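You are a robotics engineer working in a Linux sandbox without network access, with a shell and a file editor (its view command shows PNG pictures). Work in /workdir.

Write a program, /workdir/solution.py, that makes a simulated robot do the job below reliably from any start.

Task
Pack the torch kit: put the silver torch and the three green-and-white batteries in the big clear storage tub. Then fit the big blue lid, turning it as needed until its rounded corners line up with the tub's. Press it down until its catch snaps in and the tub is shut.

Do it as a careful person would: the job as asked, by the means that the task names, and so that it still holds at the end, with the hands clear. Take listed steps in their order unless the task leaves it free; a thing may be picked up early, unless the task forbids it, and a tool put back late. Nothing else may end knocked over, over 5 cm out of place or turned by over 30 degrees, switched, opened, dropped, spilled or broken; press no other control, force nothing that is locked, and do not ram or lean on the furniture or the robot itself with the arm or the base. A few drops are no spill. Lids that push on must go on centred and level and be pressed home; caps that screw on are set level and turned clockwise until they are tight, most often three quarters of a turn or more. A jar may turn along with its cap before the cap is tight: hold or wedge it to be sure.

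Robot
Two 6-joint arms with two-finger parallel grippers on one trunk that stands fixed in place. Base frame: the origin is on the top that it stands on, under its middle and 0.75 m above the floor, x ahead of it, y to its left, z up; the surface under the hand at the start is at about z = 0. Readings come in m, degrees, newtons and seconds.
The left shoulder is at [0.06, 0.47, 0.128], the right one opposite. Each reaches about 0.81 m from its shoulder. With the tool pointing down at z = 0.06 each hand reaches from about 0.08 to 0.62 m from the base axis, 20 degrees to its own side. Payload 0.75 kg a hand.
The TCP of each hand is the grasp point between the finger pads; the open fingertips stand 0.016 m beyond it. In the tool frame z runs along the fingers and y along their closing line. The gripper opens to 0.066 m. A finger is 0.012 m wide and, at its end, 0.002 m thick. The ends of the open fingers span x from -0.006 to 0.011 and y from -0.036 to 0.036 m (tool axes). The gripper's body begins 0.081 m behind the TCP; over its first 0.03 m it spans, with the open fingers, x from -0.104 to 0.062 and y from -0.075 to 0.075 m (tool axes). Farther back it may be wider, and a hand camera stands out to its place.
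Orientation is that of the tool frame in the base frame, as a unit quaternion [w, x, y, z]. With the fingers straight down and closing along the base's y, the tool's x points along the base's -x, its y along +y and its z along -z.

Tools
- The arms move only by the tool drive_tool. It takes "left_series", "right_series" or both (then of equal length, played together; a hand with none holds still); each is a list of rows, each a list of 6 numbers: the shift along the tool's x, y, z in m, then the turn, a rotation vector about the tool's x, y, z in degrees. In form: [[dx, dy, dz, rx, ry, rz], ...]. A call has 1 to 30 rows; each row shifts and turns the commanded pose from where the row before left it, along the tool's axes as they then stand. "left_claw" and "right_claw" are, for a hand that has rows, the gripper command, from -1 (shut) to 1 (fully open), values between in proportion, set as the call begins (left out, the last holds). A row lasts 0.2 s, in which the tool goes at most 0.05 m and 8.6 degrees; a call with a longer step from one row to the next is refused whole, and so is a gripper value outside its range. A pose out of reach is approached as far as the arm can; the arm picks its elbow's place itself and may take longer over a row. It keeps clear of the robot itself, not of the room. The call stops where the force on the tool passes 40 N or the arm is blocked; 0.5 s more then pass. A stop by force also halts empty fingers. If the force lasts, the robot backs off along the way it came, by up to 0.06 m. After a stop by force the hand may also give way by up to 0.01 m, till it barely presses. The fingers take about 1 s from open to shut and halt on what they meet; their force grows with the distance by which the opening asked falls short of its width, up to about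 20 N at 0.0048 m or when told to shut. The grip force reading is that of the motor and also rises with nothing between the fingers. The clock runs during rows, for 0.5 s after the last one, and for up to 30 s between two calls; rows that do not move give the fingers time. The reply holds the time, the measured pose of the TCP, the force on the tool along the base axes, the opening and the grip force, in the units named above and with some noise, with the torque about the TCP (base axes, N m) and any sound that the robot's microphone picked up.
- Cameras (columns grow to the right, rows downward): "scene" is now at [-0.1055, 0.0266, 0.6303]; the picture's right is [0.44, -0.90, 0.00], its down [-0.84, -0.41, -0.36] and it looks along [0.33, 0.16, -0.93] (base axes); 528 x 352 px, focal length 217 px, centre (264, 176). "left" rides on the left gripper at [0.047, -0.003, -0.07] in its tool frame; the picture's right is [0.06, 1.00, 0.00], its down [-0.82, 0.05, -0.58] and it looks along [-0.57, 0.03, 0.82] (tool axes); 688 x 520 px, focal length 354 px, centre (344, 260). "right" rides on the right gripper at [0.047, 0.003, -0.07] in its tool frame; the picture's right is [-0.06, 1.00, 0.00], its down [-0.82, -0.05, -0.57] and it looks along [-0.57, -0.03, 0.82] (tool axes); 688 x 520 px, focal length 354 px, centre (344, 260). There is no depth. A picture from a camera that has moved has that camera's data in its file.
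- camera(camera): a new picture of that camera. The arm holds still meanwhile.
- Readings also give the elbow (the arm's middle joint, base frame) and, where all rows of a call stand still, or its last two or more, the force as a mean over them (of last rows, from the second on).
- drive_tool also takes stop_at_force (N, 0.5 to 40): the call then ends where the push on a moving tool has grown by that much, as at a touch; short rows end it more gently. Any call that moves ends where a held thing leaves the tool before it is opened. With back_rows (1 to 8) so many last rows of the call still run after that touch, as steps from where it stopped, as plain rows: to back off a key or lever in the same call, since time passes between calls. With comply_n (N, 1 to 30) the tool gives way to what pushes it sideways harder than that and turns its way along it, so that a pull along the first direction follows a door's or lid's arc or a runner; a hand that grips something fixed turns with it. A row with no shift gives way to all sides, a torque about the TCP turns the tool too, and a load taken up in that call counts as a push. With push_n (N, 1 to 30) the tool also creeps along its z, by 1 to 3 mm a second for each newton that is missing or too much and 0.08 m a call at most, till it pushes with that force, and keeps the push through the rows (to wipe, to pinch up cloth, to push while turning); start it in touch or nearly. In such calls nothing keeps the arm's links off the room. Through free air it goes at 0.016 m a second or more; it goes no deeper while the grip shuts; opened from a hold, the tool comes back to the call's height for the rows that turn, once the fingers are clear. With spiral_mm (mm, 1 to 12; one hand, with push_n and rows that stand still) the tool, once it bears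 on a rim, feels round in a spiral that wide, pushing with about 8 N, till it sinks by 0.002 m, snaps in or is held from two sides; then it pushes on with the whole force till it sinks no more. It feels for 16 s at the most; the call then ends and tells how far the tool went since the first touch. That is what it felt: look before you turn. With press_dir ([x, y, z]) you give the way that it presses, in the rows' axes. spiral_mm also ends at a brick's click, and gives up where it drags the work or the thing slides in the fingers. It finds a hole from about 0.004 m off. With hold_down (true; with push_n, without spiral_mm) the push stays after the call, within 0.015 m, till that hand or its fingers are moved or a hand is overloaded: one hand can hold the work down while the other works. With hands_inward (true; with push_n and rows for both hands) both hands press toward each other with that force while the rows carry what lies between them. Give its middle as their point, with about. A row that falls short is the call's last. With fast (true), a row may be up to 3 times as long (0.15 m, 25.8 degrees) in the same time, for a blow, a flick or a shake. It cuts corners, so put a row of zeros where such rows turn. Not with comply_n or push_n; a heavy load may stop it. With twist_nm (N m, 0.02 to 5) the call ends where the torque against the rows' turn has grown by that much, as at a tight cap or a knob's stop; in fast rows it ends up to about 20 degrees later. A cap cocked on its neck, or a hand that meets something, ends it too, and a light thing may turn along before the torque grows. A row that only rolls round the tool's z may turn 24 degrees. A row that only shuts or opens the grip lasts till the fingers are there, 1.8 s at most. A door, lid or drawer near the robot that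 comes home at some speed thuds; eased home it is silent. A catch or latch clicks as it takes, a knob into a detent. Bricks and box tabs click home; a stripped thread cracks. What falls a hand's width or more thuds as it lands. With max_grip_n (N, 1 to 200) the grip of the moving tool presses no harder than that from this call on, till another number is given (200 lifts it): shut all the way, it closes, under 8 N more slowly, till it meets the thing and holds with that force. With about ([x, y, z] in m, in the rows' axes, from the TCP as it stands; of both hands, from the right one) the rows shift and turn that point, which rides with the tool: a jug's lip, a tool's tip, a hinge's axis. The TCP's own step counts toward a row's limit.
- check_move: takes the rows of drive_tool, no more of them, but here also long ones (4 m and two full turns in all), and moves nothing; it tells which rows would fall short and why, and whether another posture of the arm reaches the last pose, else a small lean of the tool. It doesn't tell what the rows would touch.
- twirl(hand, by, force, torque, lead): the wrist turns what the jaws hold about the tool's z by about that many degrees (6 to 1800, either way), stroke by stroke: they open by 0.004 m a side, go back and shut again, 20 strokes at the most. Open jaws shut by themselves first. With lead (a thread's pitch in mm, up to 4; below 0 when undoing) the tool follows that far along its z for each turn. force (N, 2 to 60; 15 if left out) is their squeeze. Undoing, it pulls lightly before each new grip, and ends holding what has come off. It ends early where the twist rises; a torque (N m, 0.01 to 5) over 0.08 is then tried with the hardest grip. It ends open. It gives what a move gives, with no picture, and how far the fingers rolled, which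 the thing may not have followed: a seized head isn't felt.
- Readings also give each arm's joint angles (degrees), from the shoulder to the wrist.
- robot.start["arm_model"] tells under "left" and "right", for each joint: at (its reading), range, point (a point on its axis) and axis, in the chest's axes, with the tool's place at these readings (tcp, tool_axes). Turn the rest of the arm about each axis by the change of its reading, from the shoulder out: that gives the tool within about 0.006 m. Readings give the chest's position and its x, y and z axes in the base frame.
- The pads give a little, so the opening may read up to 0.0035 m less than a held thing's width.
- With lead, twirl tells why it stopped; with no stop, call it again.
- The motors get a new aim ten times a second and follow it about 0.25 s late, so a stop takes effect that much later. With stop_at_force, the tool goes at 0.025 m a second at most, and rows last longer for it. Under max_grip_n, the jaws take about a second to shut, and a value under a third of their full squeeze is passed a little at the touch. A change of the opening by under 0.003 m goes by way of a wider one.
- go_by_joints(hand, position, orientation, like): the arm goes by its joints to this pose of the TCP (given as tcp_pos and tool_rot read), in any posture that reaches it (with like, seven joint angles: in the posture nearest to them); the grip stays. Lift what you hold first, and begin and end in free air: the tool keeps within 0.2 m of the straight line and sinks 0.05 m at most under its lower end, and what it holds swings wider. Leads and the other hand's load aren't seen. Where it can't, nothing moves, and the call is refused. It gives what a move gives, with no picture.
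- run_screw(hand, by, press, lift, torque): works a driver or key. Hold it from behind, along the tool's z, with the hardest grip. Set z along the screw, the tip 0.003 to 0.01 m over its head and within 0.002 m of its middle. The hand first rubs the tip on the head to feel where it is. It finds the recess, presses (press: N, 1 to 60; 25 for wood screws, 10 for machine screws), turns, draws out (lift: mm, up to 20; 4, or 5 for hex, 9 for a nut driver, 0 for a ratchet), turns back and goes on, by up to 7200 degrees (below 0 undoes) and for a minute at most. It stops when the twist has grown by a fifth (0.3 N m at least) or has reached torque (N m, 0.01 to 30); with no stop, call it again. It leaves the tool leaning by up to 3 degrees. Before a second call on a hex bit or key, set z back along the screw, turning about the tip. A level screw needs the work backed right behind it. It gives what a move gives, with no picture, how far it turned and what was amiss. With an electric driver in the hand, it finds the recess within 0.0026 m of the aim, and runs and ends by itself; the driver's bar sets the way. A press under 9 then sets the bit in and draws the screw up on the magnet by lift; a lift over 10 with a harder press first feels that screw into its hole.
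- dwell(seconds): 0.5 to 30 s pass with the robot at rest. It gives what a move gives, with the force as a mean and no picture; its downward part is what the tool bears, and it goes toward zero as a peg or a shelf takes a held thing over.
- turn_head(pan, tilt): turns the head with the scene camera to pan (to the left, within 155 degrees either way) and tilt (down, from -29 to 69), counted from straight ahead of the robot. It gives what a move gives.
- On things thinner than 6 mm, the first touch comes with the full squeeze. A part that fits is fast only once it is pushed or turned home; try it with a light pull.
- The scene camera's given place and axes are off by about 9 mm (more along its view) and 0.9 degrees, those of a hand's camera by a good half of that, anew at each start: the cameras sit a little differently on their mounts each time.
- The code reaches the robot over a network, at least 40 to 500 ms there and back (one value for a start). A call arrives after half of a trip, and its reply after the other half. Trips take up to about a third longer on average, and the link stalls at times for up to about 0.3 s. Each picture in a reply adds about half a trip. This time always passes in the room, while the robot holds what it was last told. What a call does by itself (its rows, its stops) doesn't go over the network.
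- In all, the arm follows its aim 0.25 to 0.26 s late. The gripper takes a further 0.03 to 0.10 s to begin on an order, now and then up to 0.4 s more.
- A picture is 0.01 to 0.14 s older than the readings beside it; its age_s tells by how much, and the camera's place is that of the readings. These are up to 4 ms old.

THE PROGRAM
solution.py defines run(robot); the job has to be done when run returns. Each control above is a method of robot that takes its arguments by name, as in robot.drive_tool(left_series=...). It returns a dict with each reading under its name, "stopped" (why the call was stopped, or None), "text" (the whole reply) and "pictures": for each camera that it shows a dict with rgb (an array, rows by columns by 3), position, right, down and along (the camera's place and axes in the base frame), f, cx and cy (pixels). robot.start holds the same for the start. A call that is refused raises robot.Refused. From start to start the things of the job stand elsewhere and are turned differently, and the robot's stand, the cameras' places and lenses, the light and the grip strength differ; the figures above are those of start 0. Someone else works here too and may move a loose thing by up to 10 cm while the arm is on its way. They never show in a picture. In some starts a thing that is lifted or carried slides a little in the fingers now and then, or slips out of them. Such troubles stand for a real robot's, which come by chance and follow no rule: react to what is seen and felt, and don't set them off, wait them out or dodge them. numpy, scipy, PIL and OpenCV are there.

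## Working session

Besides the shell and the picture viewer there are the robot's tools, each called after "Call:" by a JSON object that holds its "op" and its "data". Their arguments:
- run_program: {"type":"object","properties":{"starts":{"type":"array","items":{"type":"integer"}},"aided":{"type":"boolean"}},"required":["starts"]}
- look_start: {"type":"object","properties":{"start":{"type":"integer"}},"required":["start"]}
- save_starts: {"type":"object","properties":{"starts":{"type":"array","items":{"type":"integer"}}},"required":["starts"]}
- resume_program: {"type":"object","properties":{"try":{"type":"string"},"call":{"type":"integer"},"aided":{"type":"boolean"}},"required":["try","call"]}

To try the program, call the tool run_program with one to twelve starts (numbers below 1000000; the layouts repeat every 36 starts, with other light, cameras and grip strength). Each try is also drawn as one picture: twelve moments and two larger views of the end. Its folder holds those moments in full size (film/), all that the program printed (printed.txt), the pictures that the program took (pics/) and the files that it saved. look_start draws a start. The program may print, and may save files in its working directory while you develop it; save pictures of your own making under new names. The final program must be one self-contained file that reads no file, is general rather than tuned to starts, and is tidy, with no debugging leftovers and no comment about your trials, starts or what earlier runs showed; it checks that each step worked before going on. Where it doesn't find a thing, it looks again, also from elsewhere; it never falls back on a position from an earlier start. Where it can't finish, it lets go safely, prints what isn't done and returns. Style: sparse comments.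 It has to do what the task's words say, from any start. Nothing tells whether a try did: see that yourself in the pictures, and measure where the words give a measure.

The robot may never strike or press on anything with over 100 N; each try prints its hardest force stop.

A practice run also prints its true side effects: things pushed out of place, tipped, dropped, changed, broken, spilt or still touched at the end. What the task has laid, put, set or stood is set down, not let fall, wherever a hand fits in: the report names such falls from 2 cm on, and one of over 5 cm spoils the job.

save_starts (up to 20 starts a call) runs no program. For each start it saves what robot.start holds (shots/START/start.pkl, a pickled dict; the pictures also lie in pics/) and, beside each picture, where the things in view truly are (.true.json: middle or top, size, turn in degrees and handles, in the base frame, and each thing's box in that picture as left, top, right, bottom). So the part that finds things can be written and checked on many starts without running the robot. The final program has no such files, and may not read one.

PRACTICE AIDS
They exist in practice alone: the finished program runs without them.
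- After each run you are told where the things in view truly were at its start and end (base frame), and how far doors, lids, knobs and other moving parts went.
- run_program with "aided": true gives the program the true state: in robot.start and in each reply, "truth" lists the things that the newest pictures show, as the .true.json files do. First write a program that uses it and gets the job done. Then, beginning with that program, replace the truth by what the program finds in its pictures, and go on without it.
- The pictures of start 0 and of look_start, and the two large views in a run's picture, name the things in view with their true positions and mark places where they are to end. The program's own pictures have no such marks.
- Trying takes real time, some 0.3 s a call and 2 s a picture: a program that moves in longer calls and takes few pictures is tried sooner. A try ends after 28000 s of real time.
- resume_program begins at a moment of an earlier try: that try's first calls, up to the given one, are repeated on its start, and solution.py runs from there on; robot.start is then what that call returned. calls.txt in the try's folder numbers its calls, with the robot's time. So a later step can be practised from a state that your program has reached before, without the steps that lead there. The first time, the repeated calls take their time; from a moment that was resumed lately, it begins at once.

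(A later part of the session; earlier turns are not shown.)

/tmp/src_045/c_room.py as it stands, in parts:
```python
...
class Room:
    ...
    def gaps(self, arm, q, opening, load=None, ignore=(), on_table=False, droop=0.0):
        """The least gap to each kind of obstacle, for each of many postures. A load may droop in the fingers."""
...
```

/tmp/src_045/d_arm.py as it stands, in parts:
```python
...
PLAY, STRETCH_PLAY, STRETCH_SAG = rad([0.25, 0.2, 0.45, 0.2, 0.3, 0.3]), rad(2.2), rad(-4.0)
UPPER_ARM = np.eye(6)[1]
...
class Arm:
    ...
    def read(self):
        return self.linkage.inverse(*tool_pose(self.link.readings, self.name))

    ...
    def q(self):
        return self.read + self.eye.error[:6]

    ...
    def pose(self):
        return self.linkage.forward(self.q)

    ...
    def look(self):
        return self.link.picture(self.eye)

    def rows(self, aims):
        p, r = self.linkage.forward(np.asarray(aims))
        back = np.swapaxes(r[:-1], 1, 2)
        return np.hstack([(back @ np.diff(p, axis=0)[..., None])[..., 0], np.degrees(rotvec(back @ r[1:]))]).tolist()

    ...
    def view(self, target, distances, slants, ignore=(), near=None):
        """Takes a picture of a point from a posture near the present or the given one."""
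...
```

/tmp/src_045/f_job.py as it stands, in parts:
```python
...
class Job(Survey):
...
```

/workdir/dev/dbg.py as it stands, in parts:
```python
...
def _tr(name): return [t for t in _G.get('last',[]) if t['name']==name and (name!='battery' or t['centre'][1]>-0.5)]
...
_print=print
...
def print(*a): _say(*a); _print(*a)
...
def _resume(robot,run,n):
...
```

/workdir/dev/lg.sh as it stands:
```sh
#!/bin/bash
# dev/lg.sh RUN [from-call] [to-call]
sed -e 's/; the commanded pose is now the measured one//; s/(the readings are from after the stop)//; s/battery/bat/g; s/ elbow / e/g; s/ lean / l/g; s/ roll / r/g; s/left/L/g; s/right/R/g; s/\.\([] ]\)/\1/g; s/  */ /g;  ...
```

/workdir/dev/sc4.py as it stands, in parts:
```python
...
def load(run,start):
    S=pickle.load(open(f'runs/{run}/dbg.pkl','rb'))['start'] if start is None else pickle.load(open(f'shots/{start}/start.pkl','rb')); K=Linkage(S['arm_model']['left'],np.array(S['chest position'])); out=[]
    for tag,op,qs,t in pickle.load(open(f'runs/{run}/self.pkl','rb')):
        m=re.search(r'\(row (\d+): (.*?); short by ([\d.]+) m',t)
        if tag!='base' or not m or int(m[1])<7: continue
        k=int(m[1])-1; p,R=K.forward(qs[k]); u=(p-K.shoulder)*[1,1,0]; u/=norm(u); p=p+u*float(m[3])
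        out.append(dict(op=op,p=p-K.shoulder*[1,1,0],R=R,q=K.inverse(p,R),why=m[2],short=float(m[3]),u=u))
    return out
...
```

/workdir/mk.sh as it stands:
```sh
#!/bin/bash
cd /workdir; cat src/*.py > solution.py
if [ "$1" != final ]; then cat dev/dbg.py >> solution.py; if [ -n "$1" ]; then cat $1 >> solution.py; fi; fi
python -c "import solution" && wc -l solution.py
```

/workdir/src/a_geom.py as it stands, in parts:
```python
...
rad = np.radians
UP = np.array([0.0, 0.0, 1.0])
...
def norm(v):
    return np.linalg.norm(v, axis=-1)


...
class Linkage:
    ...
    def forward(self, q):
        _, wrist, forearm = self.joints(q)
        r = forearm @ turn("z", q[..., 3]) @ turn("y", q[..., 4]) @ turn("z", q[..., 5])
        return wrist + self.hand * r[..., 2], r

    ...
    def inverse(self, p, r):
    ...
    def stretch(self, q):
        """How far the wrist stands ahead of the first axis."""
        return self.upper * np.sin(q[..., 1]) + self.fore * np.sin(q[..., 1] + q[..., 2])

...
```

```bash
cd /workdir && cat dev/sheet.py; for s in 147 130 142; do echo == $s; W=190 dev/lg.sh 048_start$s | grep -v ' see \|stock' ; done
```

```text
import sys,glob,json,numpy as np
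from PIL import Image,ImageDraw
def tub(s):
    for f in glob.glob('shots/%d/pics/*.true.json'%({12:48}.get(s%36,s%36))):
        d=json.load(open(f))
        for t in (d if isinstance(d,list) else d.get('things',d)):
            if t['name']=='clear storage tub': return np.array(t['centre'])
def crop(f,P,half,W):
    c=json.load(open(f)); v=P-c['position']; z=v@c['along']; u=c['cx']+c['f']*(v@c['right'])/z; w=c['cy']+c['f']*(v@c['down'])/z; h=c['f']*half/z
    return Image.open(f[:-4]+'png').convert('RGB').crop((int(u-h),int(w-h),int(u+h),int(w+h))).resize((W,W),Image.LANCZOS)
runs=sorted([r for a in sys.argv[1:] for r in glob.glob('runs/%s*'%a)],key=lambda r:int(r.split('start')[1])); W=290; cols=3
S=Image.new('RGB',(2*W*cols,W*-(-len(runs)//cols)))
for k,r in enumerate(runs):
    s=int(r.split('start')[1]); P=tub(s); fs=sorted([f for f in glob.glob(r+'/pics/*.json') if 'scene' not in f and 'true' not in f],key=lambda f:int(f.split('/')[-1].split('_')[0]))
    best=None
    for f in fs:
        c=json.load(open(f)); v=np.array(c['position'])-P*[1,1,0]; d=np.linalg.norm(v)
        if v[2]/d>np.cos(np.radians(36)) and .26<d<.42 and -v@c['along']/d>.8:
            a=np.asarray(crop(f,P*[1,1,0],.05,40),float)
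            if ((a[...,2]-a[...,0])/(a.sum(-1)+20)>.25).mean()<.2: best=f
    x,y=2*W*(k%cols),W*(k//cols)
    S.paste(crop(best,P*[1,1,.3],.15,W),(x,y)); S.paste(crop(fs[-1],P,.19,W),(x+W,y))
    ImageDraw.Draw(S).text((x+3,y+3),'%d %s'%(s,best.split('/')[-1][:-5]),fill='yellow')
S.point(lambda v:int(255*(v/255)**.75)).save('/tmp/sheet.png')
== 147
[123 #49] tub moved 0.8 ['s'] () tub at [295 -119 -0] err [5 -1.5 -0 ] yaw -0.2 sc 171.00
[128 #56] bearings tub at [295 -119 -0] err [5 -1.5 -0 ] yaw -0.2 sc 171.00 wall 0.430 [(19, array([329., 554])), (20, array([345., 262])), (9, array([334., 573])), (17, array([346., 264]))]
[136 #60] grip R e49 c1.7 l22 r21 w 0.0294 0.054 place R e64 c0.7 l9 r7 [309 -131.9 27 ]
[153 #65] grip R e51 c1.0 l19 r14 w 0.0294 0.054 place R e73 c0.6 l15 r6 [274.6 -124.8 25.4]
[163 #72] agreement 0.79
[179 #81] took w 0.0277 from-plan [-5.7 3.5 1.1] torch at [231 113 52] err [8.8 15.4 0.3] yaw 0.0 sc 0.77
[181 #83] swung -0.0 z 163 [(array([-1.8, 9.4, -1.1]), 2)]
[189 #87] swung 0.0 z 292 [(array([3.1, 6.1, -0.7]), 20)]
[206 #95] laid pos-plan [1.6 2.4 2.1] l16 F [-2.4, -5.1, 8.4]
[224 #101] grip L e123 c0.1 l7 r0 w 0.014 0.032 place L e59 c2.8 l42 r17 [305.6 -162.9 31 ]
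[248 #115] took w 0.0128 from-plan [-1.8 -0.6 1 ] bat at [254 309 57] err [1.7 -0.8 0.7] yaw 0.2 sc 0.81
[270 #125] laid pos-plan [3.6 -6.2 4.9] l43 F [-8.6, 17.4, 7.5]
[284 #130] grip L e79 c0.1 l21 r0 w 0.014 0.032 place L e93 c3.4 l21 r2 [132.1 6.3 17.5]
[310 #150] took w 0.0130 from-plan [1.8 0.9 0.5] bat at [304 195 57] err [3.3 -0.1 0.8] yaw 1.2 sc 0.79
[332 #159] laid pos-plan [0.5 -4.8 2.6] l21 F [-3.8, 14.4, 7.8]
[341 #164] grip L e97 c0.2 l11 r12 w 0.014 0.032 place L e41 c3.4 l28 r9 [328.9 -140.4 32.4]
[365 #180] took w 0.0124 from-plan [1.2 -2.3 0.7] bat at [167 68 56] err [3.1 0.3 0.9] yaw -0.2 sc 0.73
[384 #190] laid pos-plan [0.7 -6 0.3] l29 F [-4.8, 10.8, 9.7]
[405 #197] grip R e69 c0.8 l7 r0 w 0.05 0.066 place R e71 c0.6 l13 r0 [260.7 -75.4 21 ]
[431 #215] took w 0.0492 from-plan [-0.7 0.2 2.3] bat at [125 -2 61] err [5 0.4 2.8] yaw -0.3 sc 0.75
[451 #226] laid pos-plan [-0.6 1.5 2.2] l14 F [-0.4, -1.5, 5.2]
[465 #232] tub moved 2.3 ['s'] (0.002,) tub at [295 -117 0] err [5.3 -1.8 0 ] yaw 0.2 sc 151.00
[465 #232] room: wall-tub 135 tub at [295 -117 0] err [5.3 -1.8 0 ] yaw 0.2 sc 151.00
[465 #232] pinch R e140 c0.2 l30 r12 [-7 -122.5 20.6] aside [0 0 0] seat R e114 c0.2 l30 r12 [-6.2 -122.6 120.6]
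[473 #236] reference [-1 -0 -1.8] [0.3 -0.1 0.7] 277.0
[497 #252] took w 0.0001 from-plan [-1.1 -0.5 0.9] lid at [293 -408 53] err [0.8 0.1 52.9] yaw 2.8 sc 113.00
[498 #253] drive trouble stopped in row 1 (R hand): the held thing L the tool aim [-35.4 -24.8 123.2 28.1 68 -45.4] read [-35.7 -12.7 139.6 39 45.1 -64.2] rows 15 pos [292.5 -531.1 75.3]
[498 #253] Setback: stopped in row 1 (R hand): the held thing L the tool
[517 #262] locate lid at [294 -409 0] err [2 -0.9 0 ] yaw 0.3 sc 142.00 tilt 0 [{'name': 'blue tub lid', 'centre': [0.292, -0.408, 0.007], 'size': [0.257, 0.257, 0.014], 'yaw': -90.0, 'tilt'
[551 #277] room: wall-tub 135 tub at [295 -117 0] err [7.3 -0.8 0 ] yaw 0.2 sc 151.00
[551 #277] pinch R e140 c0.3 l30 r12 [-5.9 -122.6 20.6] aside [0 3 0] seat R e114 c0.2 l30 r12 [-6.2 -122.6 120.6]
[570 #283] reference [-2.3 -0.6 -1.3] [0.4 0 -0.2] 286.0
[596 #301] took w 0.0161 from-plan [-3.1 2.2 0.7] lid at [292 -409 50] err [-1.8 -2.6 0.3] yaw 2.4 sc 142.00
[599 #304] held lid at [294 -408 168] err [0.9 -1.2 4 ] yaw 0.1 sc 101.00 tilt 1 true [2] w 0.0161
[610 #310] misfit 0.165 [6 8] seen [5.2 -3.4 160.7] tw [-1.3 -1.2 -0.5] sc 66/286 TRUE [5 0 161] yaw 0 tilt 2
[614 #316] misfit 0.13 [2.4 2.1] seen [1.6 0.7 131.4] tw [0.2 -0.3 0.1] sc 75/286 TRUE [1 2 131] yaw 0 tilt 0
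[619 #321] misfit 0.113 [1.8 0.8] seen [-0.8 0.8 112.9] tw [0.1 0.3 -0.1] sc 87/286 TRUE [-1 1 112] yaw 0 tilt 0
[623 #326] misfit 0.113 [0.6 1.8] seen [0 -1 113.9] tw [-0 -0.5 0.7] sc 84/286 TRUE [-1 0 114] yaw 0 tilt 0
[630 #333] laid pos-plan [1.6 0.3 -0.1] l29 F [-3.4, -1.2, 6.1]
[635 #337] misfit 0.1 [2.2 1.8] seen [-2 -0.4 99.4] tw [0.6 0 0.4] sc 94/151 TRUE [0 1 100] yaw 0 tilt 0
[650 #343] ['heard: snap']
[654 #346] press 22 [292.5 -118.7 123.7] [-6.2, -12.7, -3.6]
[660 #350] misfit 0.1 [1.9 2.8] seen [-0.5 1.6 99.1] tw [-0.4 0.8 0.3] sc 88/151 TRUE [0 0 100] yaw 0 tilt 0
[668 #352] The tub is shut.
[668 #352] end rss 410 MB cpu 50 s
== 130
[135 #52] tub moved 0.5 ['s'] () tub at [265 -79 -0] err [-1.3 0.1 -0 ] yaw 0.7 sc 180.00
[142 #59] bearings tub at [265 -79 -0] err [-1.3 0.1 -0 ] yaw 0.7 sc 180.00 wall 0.422 [(16, array([334., 331])), (9, array([324., 567])), (20, array([337., 322]))] resid [1.4 2.2 0.4 0.4 1.
[151 #63] grip L e109 c0.3 l15 r7 w 0.0294 0.054 place L e48 c2.7 l22 r17 [253.5 -94 25.2]
[164 #70] agreement 0.63
[187 #83] took w 0.0269 from-plan [-0.7 3.5 2.8] torch at [166 130 70] err [-7.3 3 3.2] yaw 1.3 sc 0.86
[191 #85] swung 0.0 z 291 [(array([6.6, -2.1, -2.2]), 1)]
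[201 #89] swung 0.0 z 259 [(array([9.5, 2 , -0.2]), 23)]
[218 #97] laid pos-plan [1 -4.7 4.3] l23 F [-6.6, 18.8, 11.6]
[233 #102] grip L e115 c0.2 l7 r0 w 0.014 0.032 place L e53 c2.5 l27 r22 [309.1 -127.9 29.1]
[261 #116] took w 0.0126 from-plan [-1.2 0.5 1.7] bat at [218 244 60] err [-3 2.3 1.7] yaw 0.2 sc 0.78
[268 #120] tub moved 7.3 ['l', 's'] (0.005,) tub at [262 -85 -0] err [-3.2 -0.5 -0 ] yaw -0.0 sc 199.00
[291 #130] laid pos-plan [-0.3 -2.8 4.2] l21 F [4.3, -7.3, 15.5]
[305 #135] grip L e125 c0.2 l7 r0 w 0.014 0.032 place L e43 c2.7 l23 r16 [289.9 -137.9 24.2]
[335 #150] took w 0.0126 from-plan [-2.9 1.7 1.2] bat at [238 389 59] err [-7.6 3.4 3.3] yaw -0.4 sc 0.87
[361 #161] laid pos-plan [1 -5.1 3.7] l25 F [-8.2, 17.0, 9.5]
[376 #166] grip L e112 c0.6 l21 r6 w 0.014 0.032 place L e42 c3.8 l22 r7 [313.6 -115.1 22.3]
[408 #182] took w 0.0129 from-plan [-0.3 -0.5 1.1] bat at [356 269 59] err [-3.1 2.5 1.2] yaw 0.5 sc 0.49
[429 #192] laid pos-plan [3.3 -6.7 4.3] l23 F [-7.8, 21.1, 8.9]
[453 #198] tub moved 5.7 ['r'] (0.005,) tub at [265 -84 -0] err [-1.8 -0.2 -0 ] yaw 0.6 sc 197.00
[459 #200] room: wall-tub 157 tub at [265 -84 -0] err [-1.8 -0.2 -0 ] yaw 0.6 sc 197.00
[459 #200] pinch R e140 c0.5 l24 r12 [-3.8 -122.8 20.7] aside [-6 0 0] seat R e108 c0.2 l24 r11 [0.6 -122.8 120.7]
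[467 #204] tub moved 5.0 ['l', 's'] (0.005,) tub at [265 -83 -0] err [-1.7 1.4 -0 ] yaw -1.8 sc 208.00
[467 #204] reference [0.1 -1.5 -2.7] [0.4 -0.4 1.7] 224.0
[495 #221] took w 0.0164 from-plan [-4.7 0.8 0.3] lid at [283 -342 50] err [1.3 -1.8 -0 ] yaw 0.4 sc 96.00
[499 #224] held lid at [282 -343 164] err [3.3 -1.7 -1.4] yaw -0.6 sc 115.00 tilt 1 true [1] w 0.0164
[506 #226] drive trouble stopped in row 22 (R hand): the held thing L the tool aim [61.1 -6.9 108.6 -15.6 56.4 67.9] read [51.7 -15.6 116 -11.9 56 57.3] rows 28 pos [267 -263.8 187.3]
[506 #226] Setback: stopped in row 22 (R hand): the held thing L the tool
[526 #234] tub moved 8.7 ['s', 'r'] (0.008,) tub at [266 -87 -0] err [-1 -3.3 -0 ] yaw 1.0 sc 79.00
[526 #234] locate lid at [267 -132 107] err [-0.7 0.7 -0.8] yaw 0.5 sc 187.00 tilt 1 [{'name': 'blue tub lid', 'centre': [0.268, -0.133, 0.115], 'size': [0.257, 0.257, 0.014], 'yaw': -89.0, 
[526 #234] pinch R e118 c0.2 l29 r11 [-3.3 -122.5 22.1] aside [0 0 0] seat R e112 c0.2 l30 r11 [-0.2 -122.9 120.6]
[540 #239] tub moved 6.7 ['l', 's'] (0.005,) tub at [266 -83 -0] err [-1.2 1 -0 ] yaw -0.7 sc 123.00
[540 #239] reference [0.4 -0.6 -1.4] [0.3 -0.3 0.4] 127.0
[566 #255] took w 0.0155 from-plan [1 0.2 -5.8] lid at [268 -132 144] err [2.2 -0.3 -15.7] yaw -0.5 sc 187.00
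[567 #258] held lid at [265 -130 182] err [-0.4 1.6 0.3] yaw 0.4 sc 106.00 tilt 6 true [6] w 0.0155
[572 #262] misfit 0.165 [1.9 3.8] seen [-2.4 -1.2 162.9] tw [0 -0.8 0.6] sc 50/127 TRUE [-1 2 163] yaw 0 tilt 1
[575 #266] misfit 0.13 [2.1 3 ] seen [0.5 0.5 127.7] tw [-0.3 0.2 -0.7] sc 62/127 TRUE [1 1 127] yaw -1 tilt 0
[581 #271] misfit 0.113 [1 2.6] seen [-0.6 0.2 115.3] tw [0.1 0.1 -0.3] sc 66/127 TRUE [0 1 115] yaw 0 tilt 0
[590 #278] laid pos-plan [2.7 1.1 0.6] l28 F [-4.5, -5.6, 5.2]
[595 #282] misfit 0.1 [1.6 1.5] seen [0.8 0.1 99.3] tw [0.2 -0.3 1.4] sc 78/123 TRUE [0 1 100] yaw 1 tilt 0
[611 #288] ['heard: snap']
[615 #291] press 22 [264.3 -84.4 123.7] [-5.9, -10.3, -2.4]
[622 #295] misfit 0.1 [3.8 1.5] seen [1.6 2.4 100.5] tw [-0.2 0.5 1.7] sc 88/123 TRUE [-1 -1 100] yaw 1 tilt 0
[631 #297] The tub is shut.
[631 #297] end rss 403 MB cpu 35 s
== 142
[123 #46] tub moved 0.5 ['s'] () tub at [294 -162 -0] err [4 1 -0] yaw 0.9 sc 169.00
[131 #53] bearings tub at [294 -162 -0] err [4 1 -0] yaw 0.9 sc 169.00 wall 0.424 [(9, array([321., 530])), (18, array([341., 222])), (9, array([319., 533])), (17, array([338., 222]))] resid
[140 #57] grip R e56 c0.9 l15 r14 w 0.0294 0.054 place R e61 c0.5 l7 r3 [306.8 -174.1 25.1]
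[156 #61] grip R e59 c0.6 l22 r21 w 0.0294 0.054 place R e61 c0.5 l7 r0 [299.5 -146.1 27.1]
[167 #68] agreement 0.77
[184 #77] took w 0.0279 from-plan [-2.2 2 -1.7] torch at [264 35 55] err [5 5.7 -2.1] yaw 0.9 sc 0.65
[185 #79] swung -0.0 z 70 [(array([19.7, 2.6, -4.8]), 1)]
[195 #83] tub moved 9.9 ['r', 's'] (0.005,) tub at [294 -169 -0] err [5.2 0.6 -0 ] yaw 0.7 sc 237.00
[195 #84] swung 0.0 z 296 [(array([24.6, -0.5, -0.7]), 20)]
[199 #87] swung 0.0 z 297 [(array([23.4, -0.9, 0.2]), 18)]
[220 #97] laid pos-plan [-0.6 1.3 0.9] l8 F [-0.3, -1.5, 3.1]
[240 #103] grip L e124 c0.2 l0 r0 w 0.014 0.032 place L e67 c3.3 l0 r0 [122.2 -4.9 16 ]
[268 #117] took w 0.0129 from-plan [-0.5 0.7 0.4] bat at [122 249 57] err [2.9 1.7 0.3] yaw 0.9 sc 0.79
[291 #128] laid pos-plan [-2 3.2 1.7] l1 F [-1.5, 13.3, 0.7]
[300 #133] grip L e107 c0.1 l7 r0 w 0.014 0.032 place L e72 c3.2 l8 r4 [179.9 -11.3 17.3]
[330 #150] took w 0.0130 from-plan [0.9 0.8 0.9] bat at [150 136 59] err [2.1 3 1.1] yaw 1.2 sc 0.77
[347 #160] laid pos-plan [0.9 -2.9 2.6] l9 F [-0.7, -0.3, 3.8]
[356 #165] grip L e99 c0.6 l18 r12 w 0.014 0.032 place L e71 c3.3 l14 r0 [231.9 -10.5 19.5]
[387 #182] took w 0.0127 from-plan [1.1 -2.6 3.3] bat at [339 133 62] err [2.2 -0.4 3.6] yaw 1.0 sc 0.81
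[402 #190] laid pos-plan [2.2 -3.2 2.7] l14 F [-6.6, 13.7, 7.0]
[422 #197] grip R e79 c0.1 l7 r0 w 0.014 0.032 place R e85 c0.5 l8 r3 [271.4 -117.2 21.2]
[450 #213] took w 0.0129 from-plan [0.2 2.4 -1.4] bat at [123 -6 54] err [5.7 2.5 -2 ] yaw 0.4 sc 0.75
[470 #223] laid pos-plan [0 1.2 -0.3] l8 F [-5.5, -8.1, 10.2]
[480 #228] grip R e59 c0.2 l9 r6 w 0.014 0.032 place R e82 c0.4 l8 r4 [342.9 -193.6 21.9]
[512 #245] took w 0.0128 from-plan [0.9 -0.5 -1.6] bat at [179 -11 60] err [5 -0.1 -1.8] yaw -0.3 sc 0.73
[523 #250] tub moved 6.9 ['r', 's'] (0.005,) tub at [288 -170 0] err [3.2 1.6 0 ] yaw 1.3 sc 165.00
[540 #259] laid pos-plan [1.1 0.5 -0.3] l7 F [-5.4, -5.4, 11.5]
[553 #264] grip R e58 c1.0 l24 r24 w 0.014 0.032 place R e86 c0.7 l7 r2 [239.4 -148.2 25.5]
[584 #281] drive trouble stopped in row 2 (R hand): the force on the tool passed its limit at 40 N aim [81.2 47.8 67.4 -28.6 72.6 5.7] read [81.9 48.4 67.9 -27.8 73.2 5.3] rows 2 pos [213.7 
[584 #281] Setback: stopped in row 2 (R hand): the force on the tool passed its limit at 40 N 
[595 #287] grip R e56 c0.8 l19 r18 w 0.014 0.032 place R e79 c1.3 l16 r15 [303 -232.1 23.8]
[621 #302] took w 0.0130 from-plan [-6.3 0.6 -2.2] bat at [200 -4 47] err [6 1 -2.2] yaw 0.7 sc 0.74
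[646 #313] laid pos-plan [-0.3 -1.7 -1.1] l17 F [2.8, 3.3, 4.2]
[653 #317] tub moved 9.3 ['r'] (0.005,) tub at [292 -164 -0] err [3.1 2.1 -0 ] yaw 0.4 sc 110.00
[686 #328] tub moved 8.2 ['r'] (0.005,) tub at [285 -163 0] err [3.5 1.2 0 ] yaw 0.5 sc 110.00
[686 #328] room: wall-tub 139 tub at [285 -163 0] err [3.5 1.2 0 ] yaw 0.5 sc 110.00
[686 #328] pinch R e135 c0.4 l30 r12 [-6.4 -122.6 20.6] aside [-6 0 0] seat R e119 c0.2 l30 r11 [5.2 -122.6 120.6]
[703 #334] reference [0.9 -0.3 -2.7] [0.5 -0 0.4] 237.0
[732 #351] took w 0.0162 from-plan [-5.1 -0.7 2.5] lid at [290 -453 53] err [1.5 1.1 6.9] yaw 4.8 sc 85.00
[734 #352] drive trouble stopped in row 8 (R hand): the held thing L the tool aim [-46.4 -19.2 119.4 28.2 72 -55.6] read [-46.5 -12.5 129.6 32.4 59.2 -64.5] rows 15 pos [288.5 -575.6 118.8]
[734 #352] Setback: stopped in row 8 (R hand): the held thing L the tool
[754 #362] locate lid at [298 -455 0] err [5.3 1.3 0 ] yaw 0.2 sc 148.00 tilt 0 [{'name': 'blue tub lid', 'centre': [0.293, -0.456, 0.007], 'size': [0.257, 0.257, 0.014], 'yaw': -92.0, 'tilt
[779 #373] room: wall-tub 139 tub at [285 -163 0] err [4.5 1.2 0 ] yaw 0.5 sc 110.00
[779 #373] pinch R e136 c0.3 l30 r12 [-10.4 -122.3 20.6] aside [-6 0 0] seat R e119 c0.2 l30 r12 [5.2 -122.6 120.6]
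[793 #378] reference [0.5 -0.2 -1.3] [0.5 -0.1 0.4] 247.0
[821 #394] took w 0.0162 from-plan [-4.2 -3.2 2.1] lid at [297 -462 52] err [5.4 1.3 5.7] yaw 4.2 sc 148.00
[824 #397] held lid at [301 -462 166] err [6.1 1.7 6.5] yaw 1.5 sc 107.00 tilt 12 true [14] w 0.0162
[839 #403] misfit 0.165 [2 9.1] seen [1.3 -2.7 161.3] tw [-0.8 -2.5 -0 ] sc 57/247 TRUE [2 1 162] yaw -1 tilt 2
[843 #408] misfit 0.13 [2.6 1.8] seen [-1.9 0.3 128.8] tw [0 0.3 -0.6] sc 62/247 TRUE [-2 2 129] yaw 0 tilt 0
[848 #413] misfit 0.113 [3 2.5] seen [2 -2.4 113 ] tw [0.8 -0.8 0.9] sc 62/247 TRUE [2 0 115] yaw 0 tilt 0
[853 #418] misfit 0.113 [2.3 3.8] seen [0.5 0.2 114.9] tw [-0.5 0.8 -1.7] sc 68/247 TRUE [1 1 115] yaw -1 tilt 1
[859 #423] misfit 0.113 [2 2.4] seen [0.4 0.7 115.1] tw [0.1 -0.1 -0.4] sc 67/247 TRUE [1 1 115] yaw 0 tilt 0
[864 #428] misfit 0.113 [0.4 0.3] seen [0.1 -1.2 112.9] tw [-0 0.1 0.2] sc 66/247 TRUE [1 0 113] yaw 1 tilt 0
[873 #435] laid pos-plan [0.2 1.3 -0.9] l20 F [-6.4, -5.5, 0.8]
[878 #441] misfit 0.113 [1.9 8 ] seen [1.2 -1.8 116.1] tw [2.4 0 0.7] sc 57/247 TRUE [0 -1 117] yaw -1 tilt 2
[883 #446] misfit 0.113 [1.1 1.9] seen [-0.1 -0.5 114.5] tw [-0.1 0.1 -1.2] sc 64/247 TRUE [-1 -1 115] yaw -2 tilt 0
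[893 #453] laid pos-plan [1.2 1.1 -0.8] l18 F [-5.0, -5.3, 1.5]
[897 #457] misfit 0.1 [1.1 2.8] seen [-0.7 -0 98.7] tw [0.7 0 0.8] sc 75/110 TRUE [-1 0 100] yaw 0 tilt 0
[913 #462] ['heard: snap']
[918 #465] press 22 [286.5 -163.1 120.4] [-4.4, -4.7, -3.2]
[925 #469] misfit 0.1 [3.8 2.9] seen [1.9 3 98.8] tw [-0.6 0.5 0.3] sc 95/110 TRUE [0 0 100] yaw 0 tilt 0
[933 #471] The tub is shut.
[933 #471] end rss 449 MB cpu 59 s
```

```bash
cd /workdir && cat > /tmp/r1.py <<'EOF'

def RESUME(robot):
    import types
    C=_pk.load(open('/workdir/runs/048_start147/ckpt.pkl','rb'))
    job=_resume(robot,'048_start147',56)
    arm=job.arms[1]; L=job.link
    _print({k:v for k,v in L.readings.items() if k.startswith('right') or k=='stopped'})
    _print('read',np.degrees(arm.read),'pose',arm.pose[0]*1e3,'stretch',arm.linkage.stretch(arm.q[None]))
    arm.look(); _print(_tr('torch'))
    left=job.arms[0]; job.room.things=[]
    left.view(np.array([0.158,0.16,0.02]),(0.18,0.24),(55,70))
    _print(_tr('torch'))
    p,r=arm.pose
    path=arm.linkage.inverse(p+np.arange(0,0.13,0.012)[:,None]*UP,r); _print(np.degrees(path)); _print(arm.gaps(path)*1e3)
EOF
./mk.sh /tmp/r1.py; sed -n '/^class Linkage/,/^class Eye/p' src/*.py | head -120
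```

```text
2182 solution.py
class Linkage:
    """Kinematics of one arm. Angles: azimuth, upper arm, elbow, forearm roll, wrist bend, tool roll."""

    def __init__(self, model, chest):
        used = [0, 1, 3, 4, 5, 6]
        points = np.array(model["point"])[used] + chest
        tcp = np.array(model["tcp"]) + chest
        self.shoulder = points[1]
        self.upper = norm(points[2] - points[1])
        self.fore = norm(points[4] - points[2])
        self.hand = norm(tcp - points[4])
        q = self.inverse(tcp, np.array(model["tool_axes"]).T)
        sign = np.sign((self.axes(q) * np.array(model["axis"])[used]).sum(-1))
        travel = rad(np.array(model["range"])[used] - np.array(model["at"])[used, None])
        ends = q[:, None] + sign[:, None] * travel
        self.low, self.high = ends.min(1) + rad(3), ends.max(1) - rad(3)
        self.low[2], self.low[4] = rad(30), rad(15)

    def joints(self, q):
        plane = turn("z", q[..., 0])
        elbow = self.shoulder + self.upper * (plane @ turn("y", q[..., 1]))[..., 2]
        forearm = plane @ turn("y", q[..., 1] + q[..., 2])
        return elbow, elbow + self.fore * forearm[..., 2], forearm

    def forward(self, q):
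        _, wrist, forearm = self.joints(q)
        r = forearm @ turn("z", q[..., 3]) @ turn("y", q[..., 4]) @ turn("z", q[..., 5])
        return wrist + self.hand * r[..., 2], r

    def axes(self, q):
        forearm = self.joints(q)[2]
        bend = forearm @ turn("z", q[3])
        return np.array([UP, forearm[:, 1], forearm[:, 1], forearm[:, 2], bend[:, 1], self.forward(q)[1][:, 2]])

    def inverse(self, p, r):
        w = p - self.hand * r[..., 2] - self.shoulder
        azimuth = np.arctan2(w[..., 1], w[..., 0])
        cos = ((w * w).sum(-1) - self.upper ** 2 - self.fore ** 2) / (2 * self.upper * self.fore)
        elbow = np.arccos(np.clip(cos, -1, 1))
        upper = np.arctan2(norm(w[..., :2]), w[..., 2]) - np.arctan2(
            self.fore * np.sin(elbow), self.upper + self.fore * np.cos(elbow))
        m = np.swapaxes(turn("z", azimuth) @ turn("y", upper + elbow), -1, -2) @ r
        return np.stack([azimuth, upper, elbow, np.arctan2(m[..., 1, 2], m[..., 0, 2]),
                         np.arccos(np.clip(m[..., 2, 2], -1, 1)), np.arctan2(m[..., 2, 1], -m[..., 2, 0])], -1)

    def links(self, q):
        """Points along the outer half of the upper arm and along the forearm."""
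        elbow, wrist, _ = (part[:, None] for part in self.joints(q))
        shares = np.arange(0, 1, 0.2)[:, None]
        return np.concatenate([elbow + (self.shoulder - elbow) * shares[1:3], elbow + (wrist - elbow) * shares], 1)

    def stretch(self, q):
        """How far the wrist stands ahead of the first axis."""
        return self.upper * np.sin(q[..., 1]) + self.fore * np.sin(q[..., 1] + q[..., 2])

    def spare(self, q):
        """The angle left to the nearest limit."""
        return np.minimum(np.minimum(q - self.low, self.high - q).min(-1), (self.stretch(q) - 0.07) / self.fore)


# ---------------------------------------------------------------- vision

class Eye:
```

Call:
{"op": "resume_program", "data": {"try": "047_start147", "call": 119, "aided": true}}

```text
start 147: the program ran to its end; ended at 287 s after 4 calls; force stops 0; side effects: none; picture: runs/049_start147/film.png
truly, at the start (base frame, m): torch middle [0.239, 0.113, 0.022], turned 95.0 degrees; clear storage tub middle [0.29, -0.117, 0.054], turned -90.0 degrees; battery middle [0.168, 0.061, 0.007], turned -150.0 degrees; battery middle [0.295, 0.214, 0.007], turned -78.0 degrees; battery middle [0.252, 0.302, 0.007], turned 87.0 degrees; eraser middle [0.34, 0.263, 0.006], turned -90.0 degrees; blue tub lid middle [0.29, -0.407, 0.007], turned -90.0 degrees
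truly, at the end (base frame, m): torch middle [0.192, 0.172, 0.022], turned 96.0 degrees; clear storage tub middle [0.29, -0.117, 0.054], turned -90.0 degrees; battery middle [0.168, 0.061, 0.007], turned -150.0 degrees; battery middle [0.295, 0.214, 0.007], turned -78.0 degrees; battery middle [0.252, 0.302, 0.007], turned 87.0 degrees; eraser middle [0.34, 0.263, 0.006], turned -90.0 degrees; surface spray bottle middle [0.325, 0.57, 0.112], turned 0.0 degrees
truly, parts that move: pink battery box lid turns from 0 (shut) to 110 (open) degrees: -0 at the start, -0 to -0 on the way, -0 at the end
{'stopped': None, 'right_tcp_pos': [0.1965, 0.1786, 0.0287], 'right_tool_rot': [-0.252, 0.749, -0.612, -0.003], 'right_ft_force': [-5.2, -29.6, 11.3], 'right_ft_torque': [0.07, 0.22, 0.28], 'right_width': 0.0535, 'right_gripper_force': 0.1, 'right_joint angles': [82.5, 55.5, 0.0, 43.3, -17.5, 56.9, -12.6], 'right_elbow': [0.0995, -0.1911, 0.2501], "right joints allow a turn about the tool's z of": [180.0, -160.0]}
read [ 82.5  66.7  32.2 -17.5  56.8 -12.6] pose [203.3 179.9  30. ] stretch [0.6]
[{'name': 'torch', 'centre': [0.192, 0.172, 0.022], 'size': [0.167, 0.044, 0.044], 'yaw': 96.0, 'tilt': 0, 'foot_top_z': [0.0, 0.044], 'handles': [[0.195, 0.149, 0.018]]}]
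[{'name': 'torch', 'centre': [0.192, 0.172, 0.022], 'size': [0.167, 0.044, 0.044], 'yaw': 96.0, 'tilt': 0, 'foot_top_z': [0.0, 0.044], 'handles': [[0.195, 0.149, 0.018]]}]
[[ 81.7  66.9  31.6 -16.8  56.4 -11.7]
 [ 81.7  66.3  30.4 -16.5  58.1 -12.3]
 [ 81.7  65.8  29.  -16.1  59.9 -13. ]
 [ 81.7  65.5  27.3 -15.8  61.8 -13.6]
 [ 81.7  65.4  25.3 -15.5  63.9 -14.2]
 [ 81.7  65.4  23.  -15.3  66.1 -14.9]
 [ 81.7  65.7  20.1 -15.   68.6 -15.7]
 [ 81.7  66.4  16.4 -14.7  71.5 -16.5]
 [ 81.7  67.9  11.2 -14.4  75.1 -17.4]
 [ 81.7  72.4   0.  -14.1  81.6 -19.1]
 [ 81.7  71.3   0.  -14.   82.7 -19.4]]
[[  32.5   38.2  465.1    4.   176.6   88.6   37.5  111.5]
 [  24.2   38.2  466.    16.   176.6   88.6   42.3  114.5]
 [  14.4   38.2  467.2   28.   176.6   88.9   48.2  118.5]
 [   2.6   38.2  468.6   40.   176.6   90.6   49.   123.4]
 [ -11.2   38.2  470.3   52.   176.6   93.6   43.2  129.1]
 [ -27.8   38.2  472.3   64.   176.6   97.8   38.4  135.5]
 [ -48.    38.2  474.5   76.   176.6  103.1   34.8  142.6]
 [ -73.7   38.2  476.9   88.   176.6  109.3   32.5  150.4]
 [-110.1   38.2  479.6  100.   176.6  111.8   31.8  158.6]
 [-188.1   38.2  481.9  111.8  176.7   96.7   33.   157.4]
 [-188.1   38.2  481.4  122.6  177.2  100.3   38.1  160.2]]
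```

```bash
cd /workdir && cat > /tmp/q.py <<'EOF'
import sys,pickle,types; sys.path.insert(0,'.')
exec(''.join(open('src/'+n).read() for n in ('a_geom.py','b_vision.py','c_room.py','d_arm.py','e_plan.py','f_job.py')))
np.set_printoptions(precision=1,suppress=True,linewidth=200)
D=pickle.load(open('runs/048_start142/dbg.pkl','rb'))
job=Job(types.SimpleNamespace(start=D['start'])); arm=job.arms[1]; L=arm.linkage
for p in D['plays']:
    if 272<=p['n']<=282:
        f=lambda q:L.forward(q+p['err'][:6])[0]*1e3
        print(p['n'],len(p['aims'])-1,p['o'],p['opening'],'aim',f(p['aims'][-1]),'got',f(p['after']),p['F'],(p['stopped'] or '')[:30])
q=rad(np.array([[81.7,66.9,31.6,-16.8,56.4,-11.7],[81.7,66.3,30.4,-16.5,58.1,-12.3]]))
st=L.stretch(q)[:,None]*UPPER_ARM; sag,pl=STRETCH_SAG*st,PLAY+STRETCH_PLAY*st
for s0 in (0,1):
    a=s0*pl[0]*[0,1,1,0,0,0]; b=np.clip(a+8*(q[1]-q[0]),-pl[1],pl[1]); print(s0,norm(np.array(arm.rows(q+sag+[a,b]))[0,:3]))
EOF
python /tmp/q.py; sed -n '/^class Kind/,/^class Linkage/p' src/*.py | head -90; cat src/c_room.py
```

```text
272 11 {} None aim [213.9  -7.5  44.2] got [213.5  -7.3  38. ] [-1.7, 3.2, 5.7] 
273 5 {'stop_at_force': 20} None aim [220.2 -10.3  29.2] got [218.7 -10.4  21.5] [-2.4, 5.8, 10.4] 
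274 3 {'stop_at_force': 13} None aim [222.6  -9.5  29.2] got [218.3 -10.7  21.5] [-3.8, 8.7, 14.6] 
275 2 {} None aim [218.3 -10.7  21.5] got [218.2 -10.7  21.6] [-3.1, -3.7, 16.4] 
276 5 {} 0.021 aim [218.3 -10.7  21.5] got [213.5 -10.1  19.5] [-6.4, -7.1, 13.3] 
277 4 {'stop_at_force': 13} None aim [221.9  -8.5  25. ] got [213.7 -10.   19.5] [-10.9, -19.0, 15.9] 
278 2 {} None aim [213.7 -10.   19.5] got [213.5 -10.   19.5] [-6.4, -12.3, 20.4] 
279 2 {} None aim [221.9  -6.7  27. ] got [213.5 -10.   19.5] [-11.8, -15.7, 24.1] 
280 2 {} None aim [223.2  -6.4  27.5] got [213.8  -9.9  19.6] [-17.4, -22.4, 24.3] 
281 2 {} None aim [223.2  -6.4  27.5] got [213.7 -10.1  19.3] [-0.3, -0.2, -0.1] stopped in row 2 (right hand):
0 0.03197719509526308
1 0.052334359751052884
class Kind:
    name: str
    pattern: Callable
    half_length: float
    period: float
    step: float
    least_score: float
    edges: Callable = None
    half_width: float = 0.0
    height: float = 0.0
    mark: float = 0.0
    hang: float = 0.035


TUB = Kind("tub", tub_pattern, 0.14, np.pi / 2, 0.004, 0.2, rim_points)
LID = Kind("lid", lid_pattern, 0.15, np.pi / 2, 0.005, 0.5, outline_points)
TORCH = Kind("torch", torch_pattern, 0.084, 2 * np.pi, 0.002, 0.5, half_width=0.0147, height=0.018, hang=0.135)
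BATTERY = Kind("battery", battery_pattern, 0.025, 2 * np.pi, 0.001, 0.3, half_width=0.007, height=0.007, mark=0.0135)
SEEN_IN_TUB = {TORCH: replace(TORCH, pattern=partial(torch_pattern, name="gleam"), least_score=0.28),
               BATTERY: replace(BATTERY, least_score=0.4)}


@dataclass(eq=False)
class Thing:
    kind: Kind
    p: np.ndarray
    r: np.ndarray
    score: float = 0.0
    information: np.ndarray = None


def relative(thing, p, r):
    return replace(thing, p=r.T @ (thing.p - p), r=r.T @ thing.r)


def absolute(thing, p, r):
    return replace(thing, p=p + r @ thing.p, r=r @ thing.r)


def lying(thing):
    return Thing(thing.kind, np.array([*thing.p[:2], thing.kind.height]), turn("z", yaw_of(thing.r)), thing.score)


def search(picture, kind, low, high, coarse=1, lift=0.0, strict=1.0):
    """All places between two corners where a kind of thing seems to lie, the likeliest first."""
    step = kind.step * coarse
    pad = int((1.15 * kind.half_length + 0.012) / step)
    xs, ys = (np.arange(a - pad * step, b + pad * step, step) for a, b in zip(low[:2], high[:2]))
    u, v = np.mgrid[-pad:pad + 1, -pad:pad + 1] * step
    maps = [picture.flatten(name, xs, ys, z + lift) for name, z, _ in kind.pattern(u, v)]
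    yaws = np.arange(0, kind.period - 1e-6, rad(6 * coarse))
    scores = np.ones((len(yaws), len(xs), len(ys)), np.float32)
    for score, c, s in zip(scores, np.cos(yaws), np.sin(yaws)):
        for flat, (_, _, weights) in zip(maps, kind.pattern(c * u + s * v, c * v - s * u)):
            score *= np.maximum(cv2.filter2D(flat, -1, weights.astype(np.float32)), 0) ** (1 / len(maps))
    scores = scores[:, pad:-pad, pad:-pad]
    best = scores.max(0)
    peaks = np.argwhere((best == ndimage.maximum_filter(best, 9)) & (best > strict * kind.least_score))
    found = []
    for i, j in sorted(peaks, key=lambda at: -best[tuple(at)])[:12]:
        k = scores[:, i, j].argmax()
        a, b, c = scores[np.arange(k - 1, k + 2) % len(yaws), i, j]
        yaw = yaws[k] + yaws[1] * (a - c) / (2 * (a - 2 * b + c) - 1e-9)
        found.append(Thing(kind, np.array([xs[i + pad], ys[j + pad], kind.height + lift]), turn("z", yaw), float(b)))
    return distinct(found)


def distinct(things):
    """Drops the weaker of two finds whose middles or marks coincide."""
    kept = []
    for thing in sorted(things, key=lambda thing: -thing.score):
        if all(norm(thing.p - other.p + u * (thing.r - other.r)[:, 0]) > 0.45 * thing.kind.half_length
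               for other in kept for u in (0, thing.kind.mark)):
            kept.append(thing)
    return kept


def agreement(picture, thing):
    """How well the part of a thing that is in view matches where it is believed to lie."""
    u, v = np.mgrid[-0.1:0.1:0.001, -0.04:0.04:0.001]
    scores = []
    for name, z, weights in thing.kind.pattern(u, v):
        points = np.stack([u, v, np.full_like(u, z - thing.kind.height)], -1) @ thing.r.T + thing.p
        seen, values = picture.covers(points), picture.sample(getattr(picture, name), picture.project(points))
        inside, around = (np.average(values, weights=seen * np.maximum(w, 0) + 1e-12) for w in (weights, -weights))
        scores.append(inside - around)
    return min(scores)


def swung(picture, load, p, r):


# ---------------------------------------------------------------- free space

# Spheres (x, y, z, radius) in the tool frame: half of one finger when shut, the hand's body, the wrist.
FINGER = np.array([(0.004, 0.002, 0.013, 0.003), (0.006, 0.004, 0.004, 0.004), (0.008, 0.006, -0.008, 0.006),
                   (0.010, 0.008, -0.022, 0.008), (0.012, 0.010, -0.038, 0.011), (0.014, 0.013, -0.056, 0.014),
                   (0.009, 0.013, -0.074, 0.013)])
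PALM = np.array([(x, y, -0.095, 0.018) for x in (-0.014, 0.01) for y in np.linspace(-0.063, 0.063, 5)]
                + [(x, y, z, r) for x, z, r in ((-0.068, -0.135, 0.021), (-0.097, -0.124, 0.025))
                   for y in (-0.008, 0.008)] + [(0.051, 0, -0.092, 0.014), (0.03, 0, -0.095, 0.012)])
WRIST = np.array([(-0.01, 0, -0.128, 0.036), (0, 0, -0.17, 0.036), (0, 0, -0.2, 0.042)])
POLE = np.array([(-0.17 * z, 0, z, 0.04) for z in np.arange(0.04, 0.7, 0.04)] + [(0, 0, 0, 0.06)])
# An arm's base, and the wider spheres that the robot keeps its hand out of.
BASE = np.array([(0.042, y, 0.055, 0.057) for y in (-0.028, 0.028)] + [(-0.09, 0, 0.03, 0.057)]
                + [(-0.021, y, 0.058, 0.058) for y in (-0.041, 0.041)] + [(0, 0, 0.125, 0.057)])
KEEP_OUT = BASE[:-1] + [0, 0, 0, 0.009]
TIP, OPEN, EMPTY, LINK, UNSURVEYED = 0.016, 0.066, 0.007, 0.035, 0.64
# Comfortable gaps to the joint limits, the arm, its base, the table, the wall, the tub, the robot and loose things.
COMFORT = np.array([0.022, 0.022, 0.022, 0.022, 0.022, 0.016, 0.022, 0.014])
TO_WALL, TO_TUB = 4, 5
JOINT_SCALE, LEVEL_SCALE = np.array([0.35, 0.35, 0.3, 0.15, 0.18, 0.1]), np.array([1, 1, 1, 0.2])


def finger_spheres(opening):
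    half = FINGER + [0, opening / 2, 0, 0]
    return np.vstack([half * [a, b, 1, 1] for a in (-1, 1) for b in (-1, 1)])


def thing_spheres(thing):
    kind = thing.kind
    if kind is LID:
        points, radii = np.vstack([ring(LID_RIM, 0.007, 48), ring(0.06, 0.007, 12)]), np.full(60, 0.008)
    else:
        u = np.linspace(-1, 1, 11 if kind is TORCH else 5) * (kind.half_length - 0.7 * kind.half_width)
        points, radii = np.outer(u, [1, 0, 0]), torch_radius(u) if kind is TORCH else np.full(5, kind.half_width)
    return np.column_stack([points @ thing.r.T + thing.p, radii])


def carried(spheres, p, r):
    """Centres of spheres that ride on each of many tool poses."""
    return p[:, None] + np.swapaxes(r @ spheres[:, :3].T, 1, 2)


def slab(across, above):
    return np.hypot(np.maximum(across, 0), np.maximum(above, 0)) + np.minimum(np.maximum(across, above), 0)


def to_spheres(points, spheres):
    spheres = np.vstack([(0, 0, 9, 0), *spheres])
    return (cdist(points.reshape(-1, 3), spheres[:, :3]) - spheres[:, 3]).min(1).reshape(points.shape[:-1])


def to_tub(points, tub):
    local = (points - tub.p) @ tub.r
    half, z = girth(local[..., 0], local[..., 1]), local[..., 2]
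    side = to_segment(np.stack([half, z], -1), np.array(TUB_RINGS[2]), np.array([0.115, 0.094]))
    return np.minimum(side - 0.001, slab(np.abs(half - 0.117) - 0.004, np.abs(z - 0.102) - 0.0065))


def to_lid(points, lid):
    local = (points - lid.p) @ lid.r
    return slab(girth(local[..., 0], local[..., 1]) - LID_RINGS[0][0], np.abs(local[..., 2] - 0.007) - 0.007)


class Room:
    """What stands where, and how far an arm would be from it."""

    def __init__(self):
        self.wall, self.level, self.tub, self.lid = np.inf, 0.0, None, None
        self.things, self.clutter, self.arms = [], [], []

    def put(self, thing):
        if thing.kind is LID:
            self.lid = thing
        else:
            self.things.append(lying(thing))

    def adopt(self, thing):
        """Adds a thing that was found on the table; parts of it may have been taken for clutter."""
        self.things.append(thing)
        self.clutter = [part[to_spheres(part[:, :3], [thing_spheres(thing)]) > 0.006] for part in self.clutter]

    def forget(self, thing):
        self.things = [other for other in self.things if other is not thing]
        if thing is self.lid:
            self.lid = None

    @contextmanager
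    def expecting(self, spheres):
        clutter, self.clutter = self.clutter, self.clutter + list(spheres)
        try:
            yield
        finally:
            self.clutter = clutter

    def distances(self, points, arm, ignore=()):
        """Distances from points to the wall, the tub, the robot and the loose things."""
        x, y, z = np.moveaxis(points, -1, 0)
        robot = to_spheres(points, [POLE] + [each.base for each in self.arms]
                           + [other.spheres() for other in self.arms if other is not arm])
        loose = to_spheres(points, self.clutter + [thing_spheres(t) for t in self.things if t not in ignore])
        loose = np.minimum(loose, slab(UNSURVEYED - np.abs(y) + np.maximum(z - 0.04, 0), z - 0.15))
        if self.lid and self.lid not in ignore:
            loose = np.minimum(loose, to_lid(points, self.lid))
        tub = to_tub(points, self.tub) if self.tub and self.tub not in ignore else np.ones_like(x)
        return np.stack([self.wall - x, tub, robot, loose], -1)

    def gaps(self, arm, q, opening, load=None, ignore=(), on_table=False, droop=0.0):
        """The least gap to each kind of obstacle, for each of many postures. A load may droop in the fingers."""
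        if len(q) > 150:
            return np.vstack([self.gaps(arm, part, opening, load, ignore, on_table, droop)
                              for part in np.array_split(q, len(q) // 100 + 1)])
        linkage = arm.linkage
        p, r = linkage.forward(q)
        low = np.vstack([finger_spheres(opening)] + ([thing_spheres(load)] if load else []))
        hand = np.vstack([low, PALM, WRIST])
        centres = np.concatenate([carried(hand, p, r), linkage.links(q)], 1)
        radii = np.pad(hand[:, 3], (0, centres.shape[1] - len(hand)), constant_values=LINK)
        elbow, wrist, _ = (part[:, None] for part in linkage.joints(q))
        body = slice(0, len(low) + len(PALM))
        own = np.minimum(to_segment(centres[:, body], linkage.shoulder, elbow),
                         to_segment(centres[:, body], elbow, wrist)) - radii[body] - LINK
        read, bare = q - arm.eye.error[:6], np.vstack([finger_spheres(opening), PALM])
        base = to_spheres(carried(bare, *linkage.forward(read)) - linkage.shoulder * [1, 1, 0], [KEEP_OUT]) - bare[:, 3]
        if load and droop:
            hanging = thing_spheres(load)
            sunk = carried(hanging, p, r) - droop * load.kind.hang * UP
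            centres, radii = np.concatenate([centres, sunk], 1), np.append(radii, hanging[:, 3])
        table = (centres[..., 2] - radii - self.level)[:, len(low) if on_table else 0:]
        others = self.distances(centres, arm, ignore) - radii[:, None]
        return np.column_stack([0.02 + 0.4 * linkage.spare(read), own.min(1), base.min(1), table.min(1), others.min(1)])


def route(start, goal, gaps, scale, margin, rng):
    """Waypoints that keep a margin; near an end that lacks it, the margin need only grow with the distance."""
    ends = np.array([start, goal])
    least = gaps(ends) - 0.002

    def free(states):
        grown = least + 0.08 * cdist(states * scale, ends * scale)[..., None]
        return (gaps(states) > np.minimum(grown.min(1), margin)).all(-1)

    def joined(a, b):
        states = np.linspace(a, b, int(norm((b - a) * scale) / 0.01) + 3)
        return free(states[1::5]).all() and free(states).all()

    if joined(start, goal):
        return [goal]
    for count in (250, 1000):
        spread = rng.uniform(0.01, 0.13, (count, 1)) * rng.normal(size=(count, len(scale))) / scale
        nodes = start + rng.uniform(-0.1, 1.1, (count, 1)).clip(0, 1) * (goal - start) + spread
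        nodes = nodes[free(nodes)]
        out, back = (nodes[np.array([joined(end, node) for node in nodes], bool)] for end in ends)
        length = (norm((out - start) * scale)[:, None] + 1.3 * cdist(out * scale, back * scale)
                  + norm((back - goal) * scale))
        pairs = np.column_stack(np.unravel_index(np.argsort(length, None), length.shape))
        direct = [(i, j) for i, j in pairs if (out[i] == back[j]).all()][:1]
        for i, j in [*pairs[:count // 5], *direct, *rng.permutation(pairs)[:count // 5]]:
            if joined(out[i], back[j]):
                return [out[i], back[j], goal]
    return None
```

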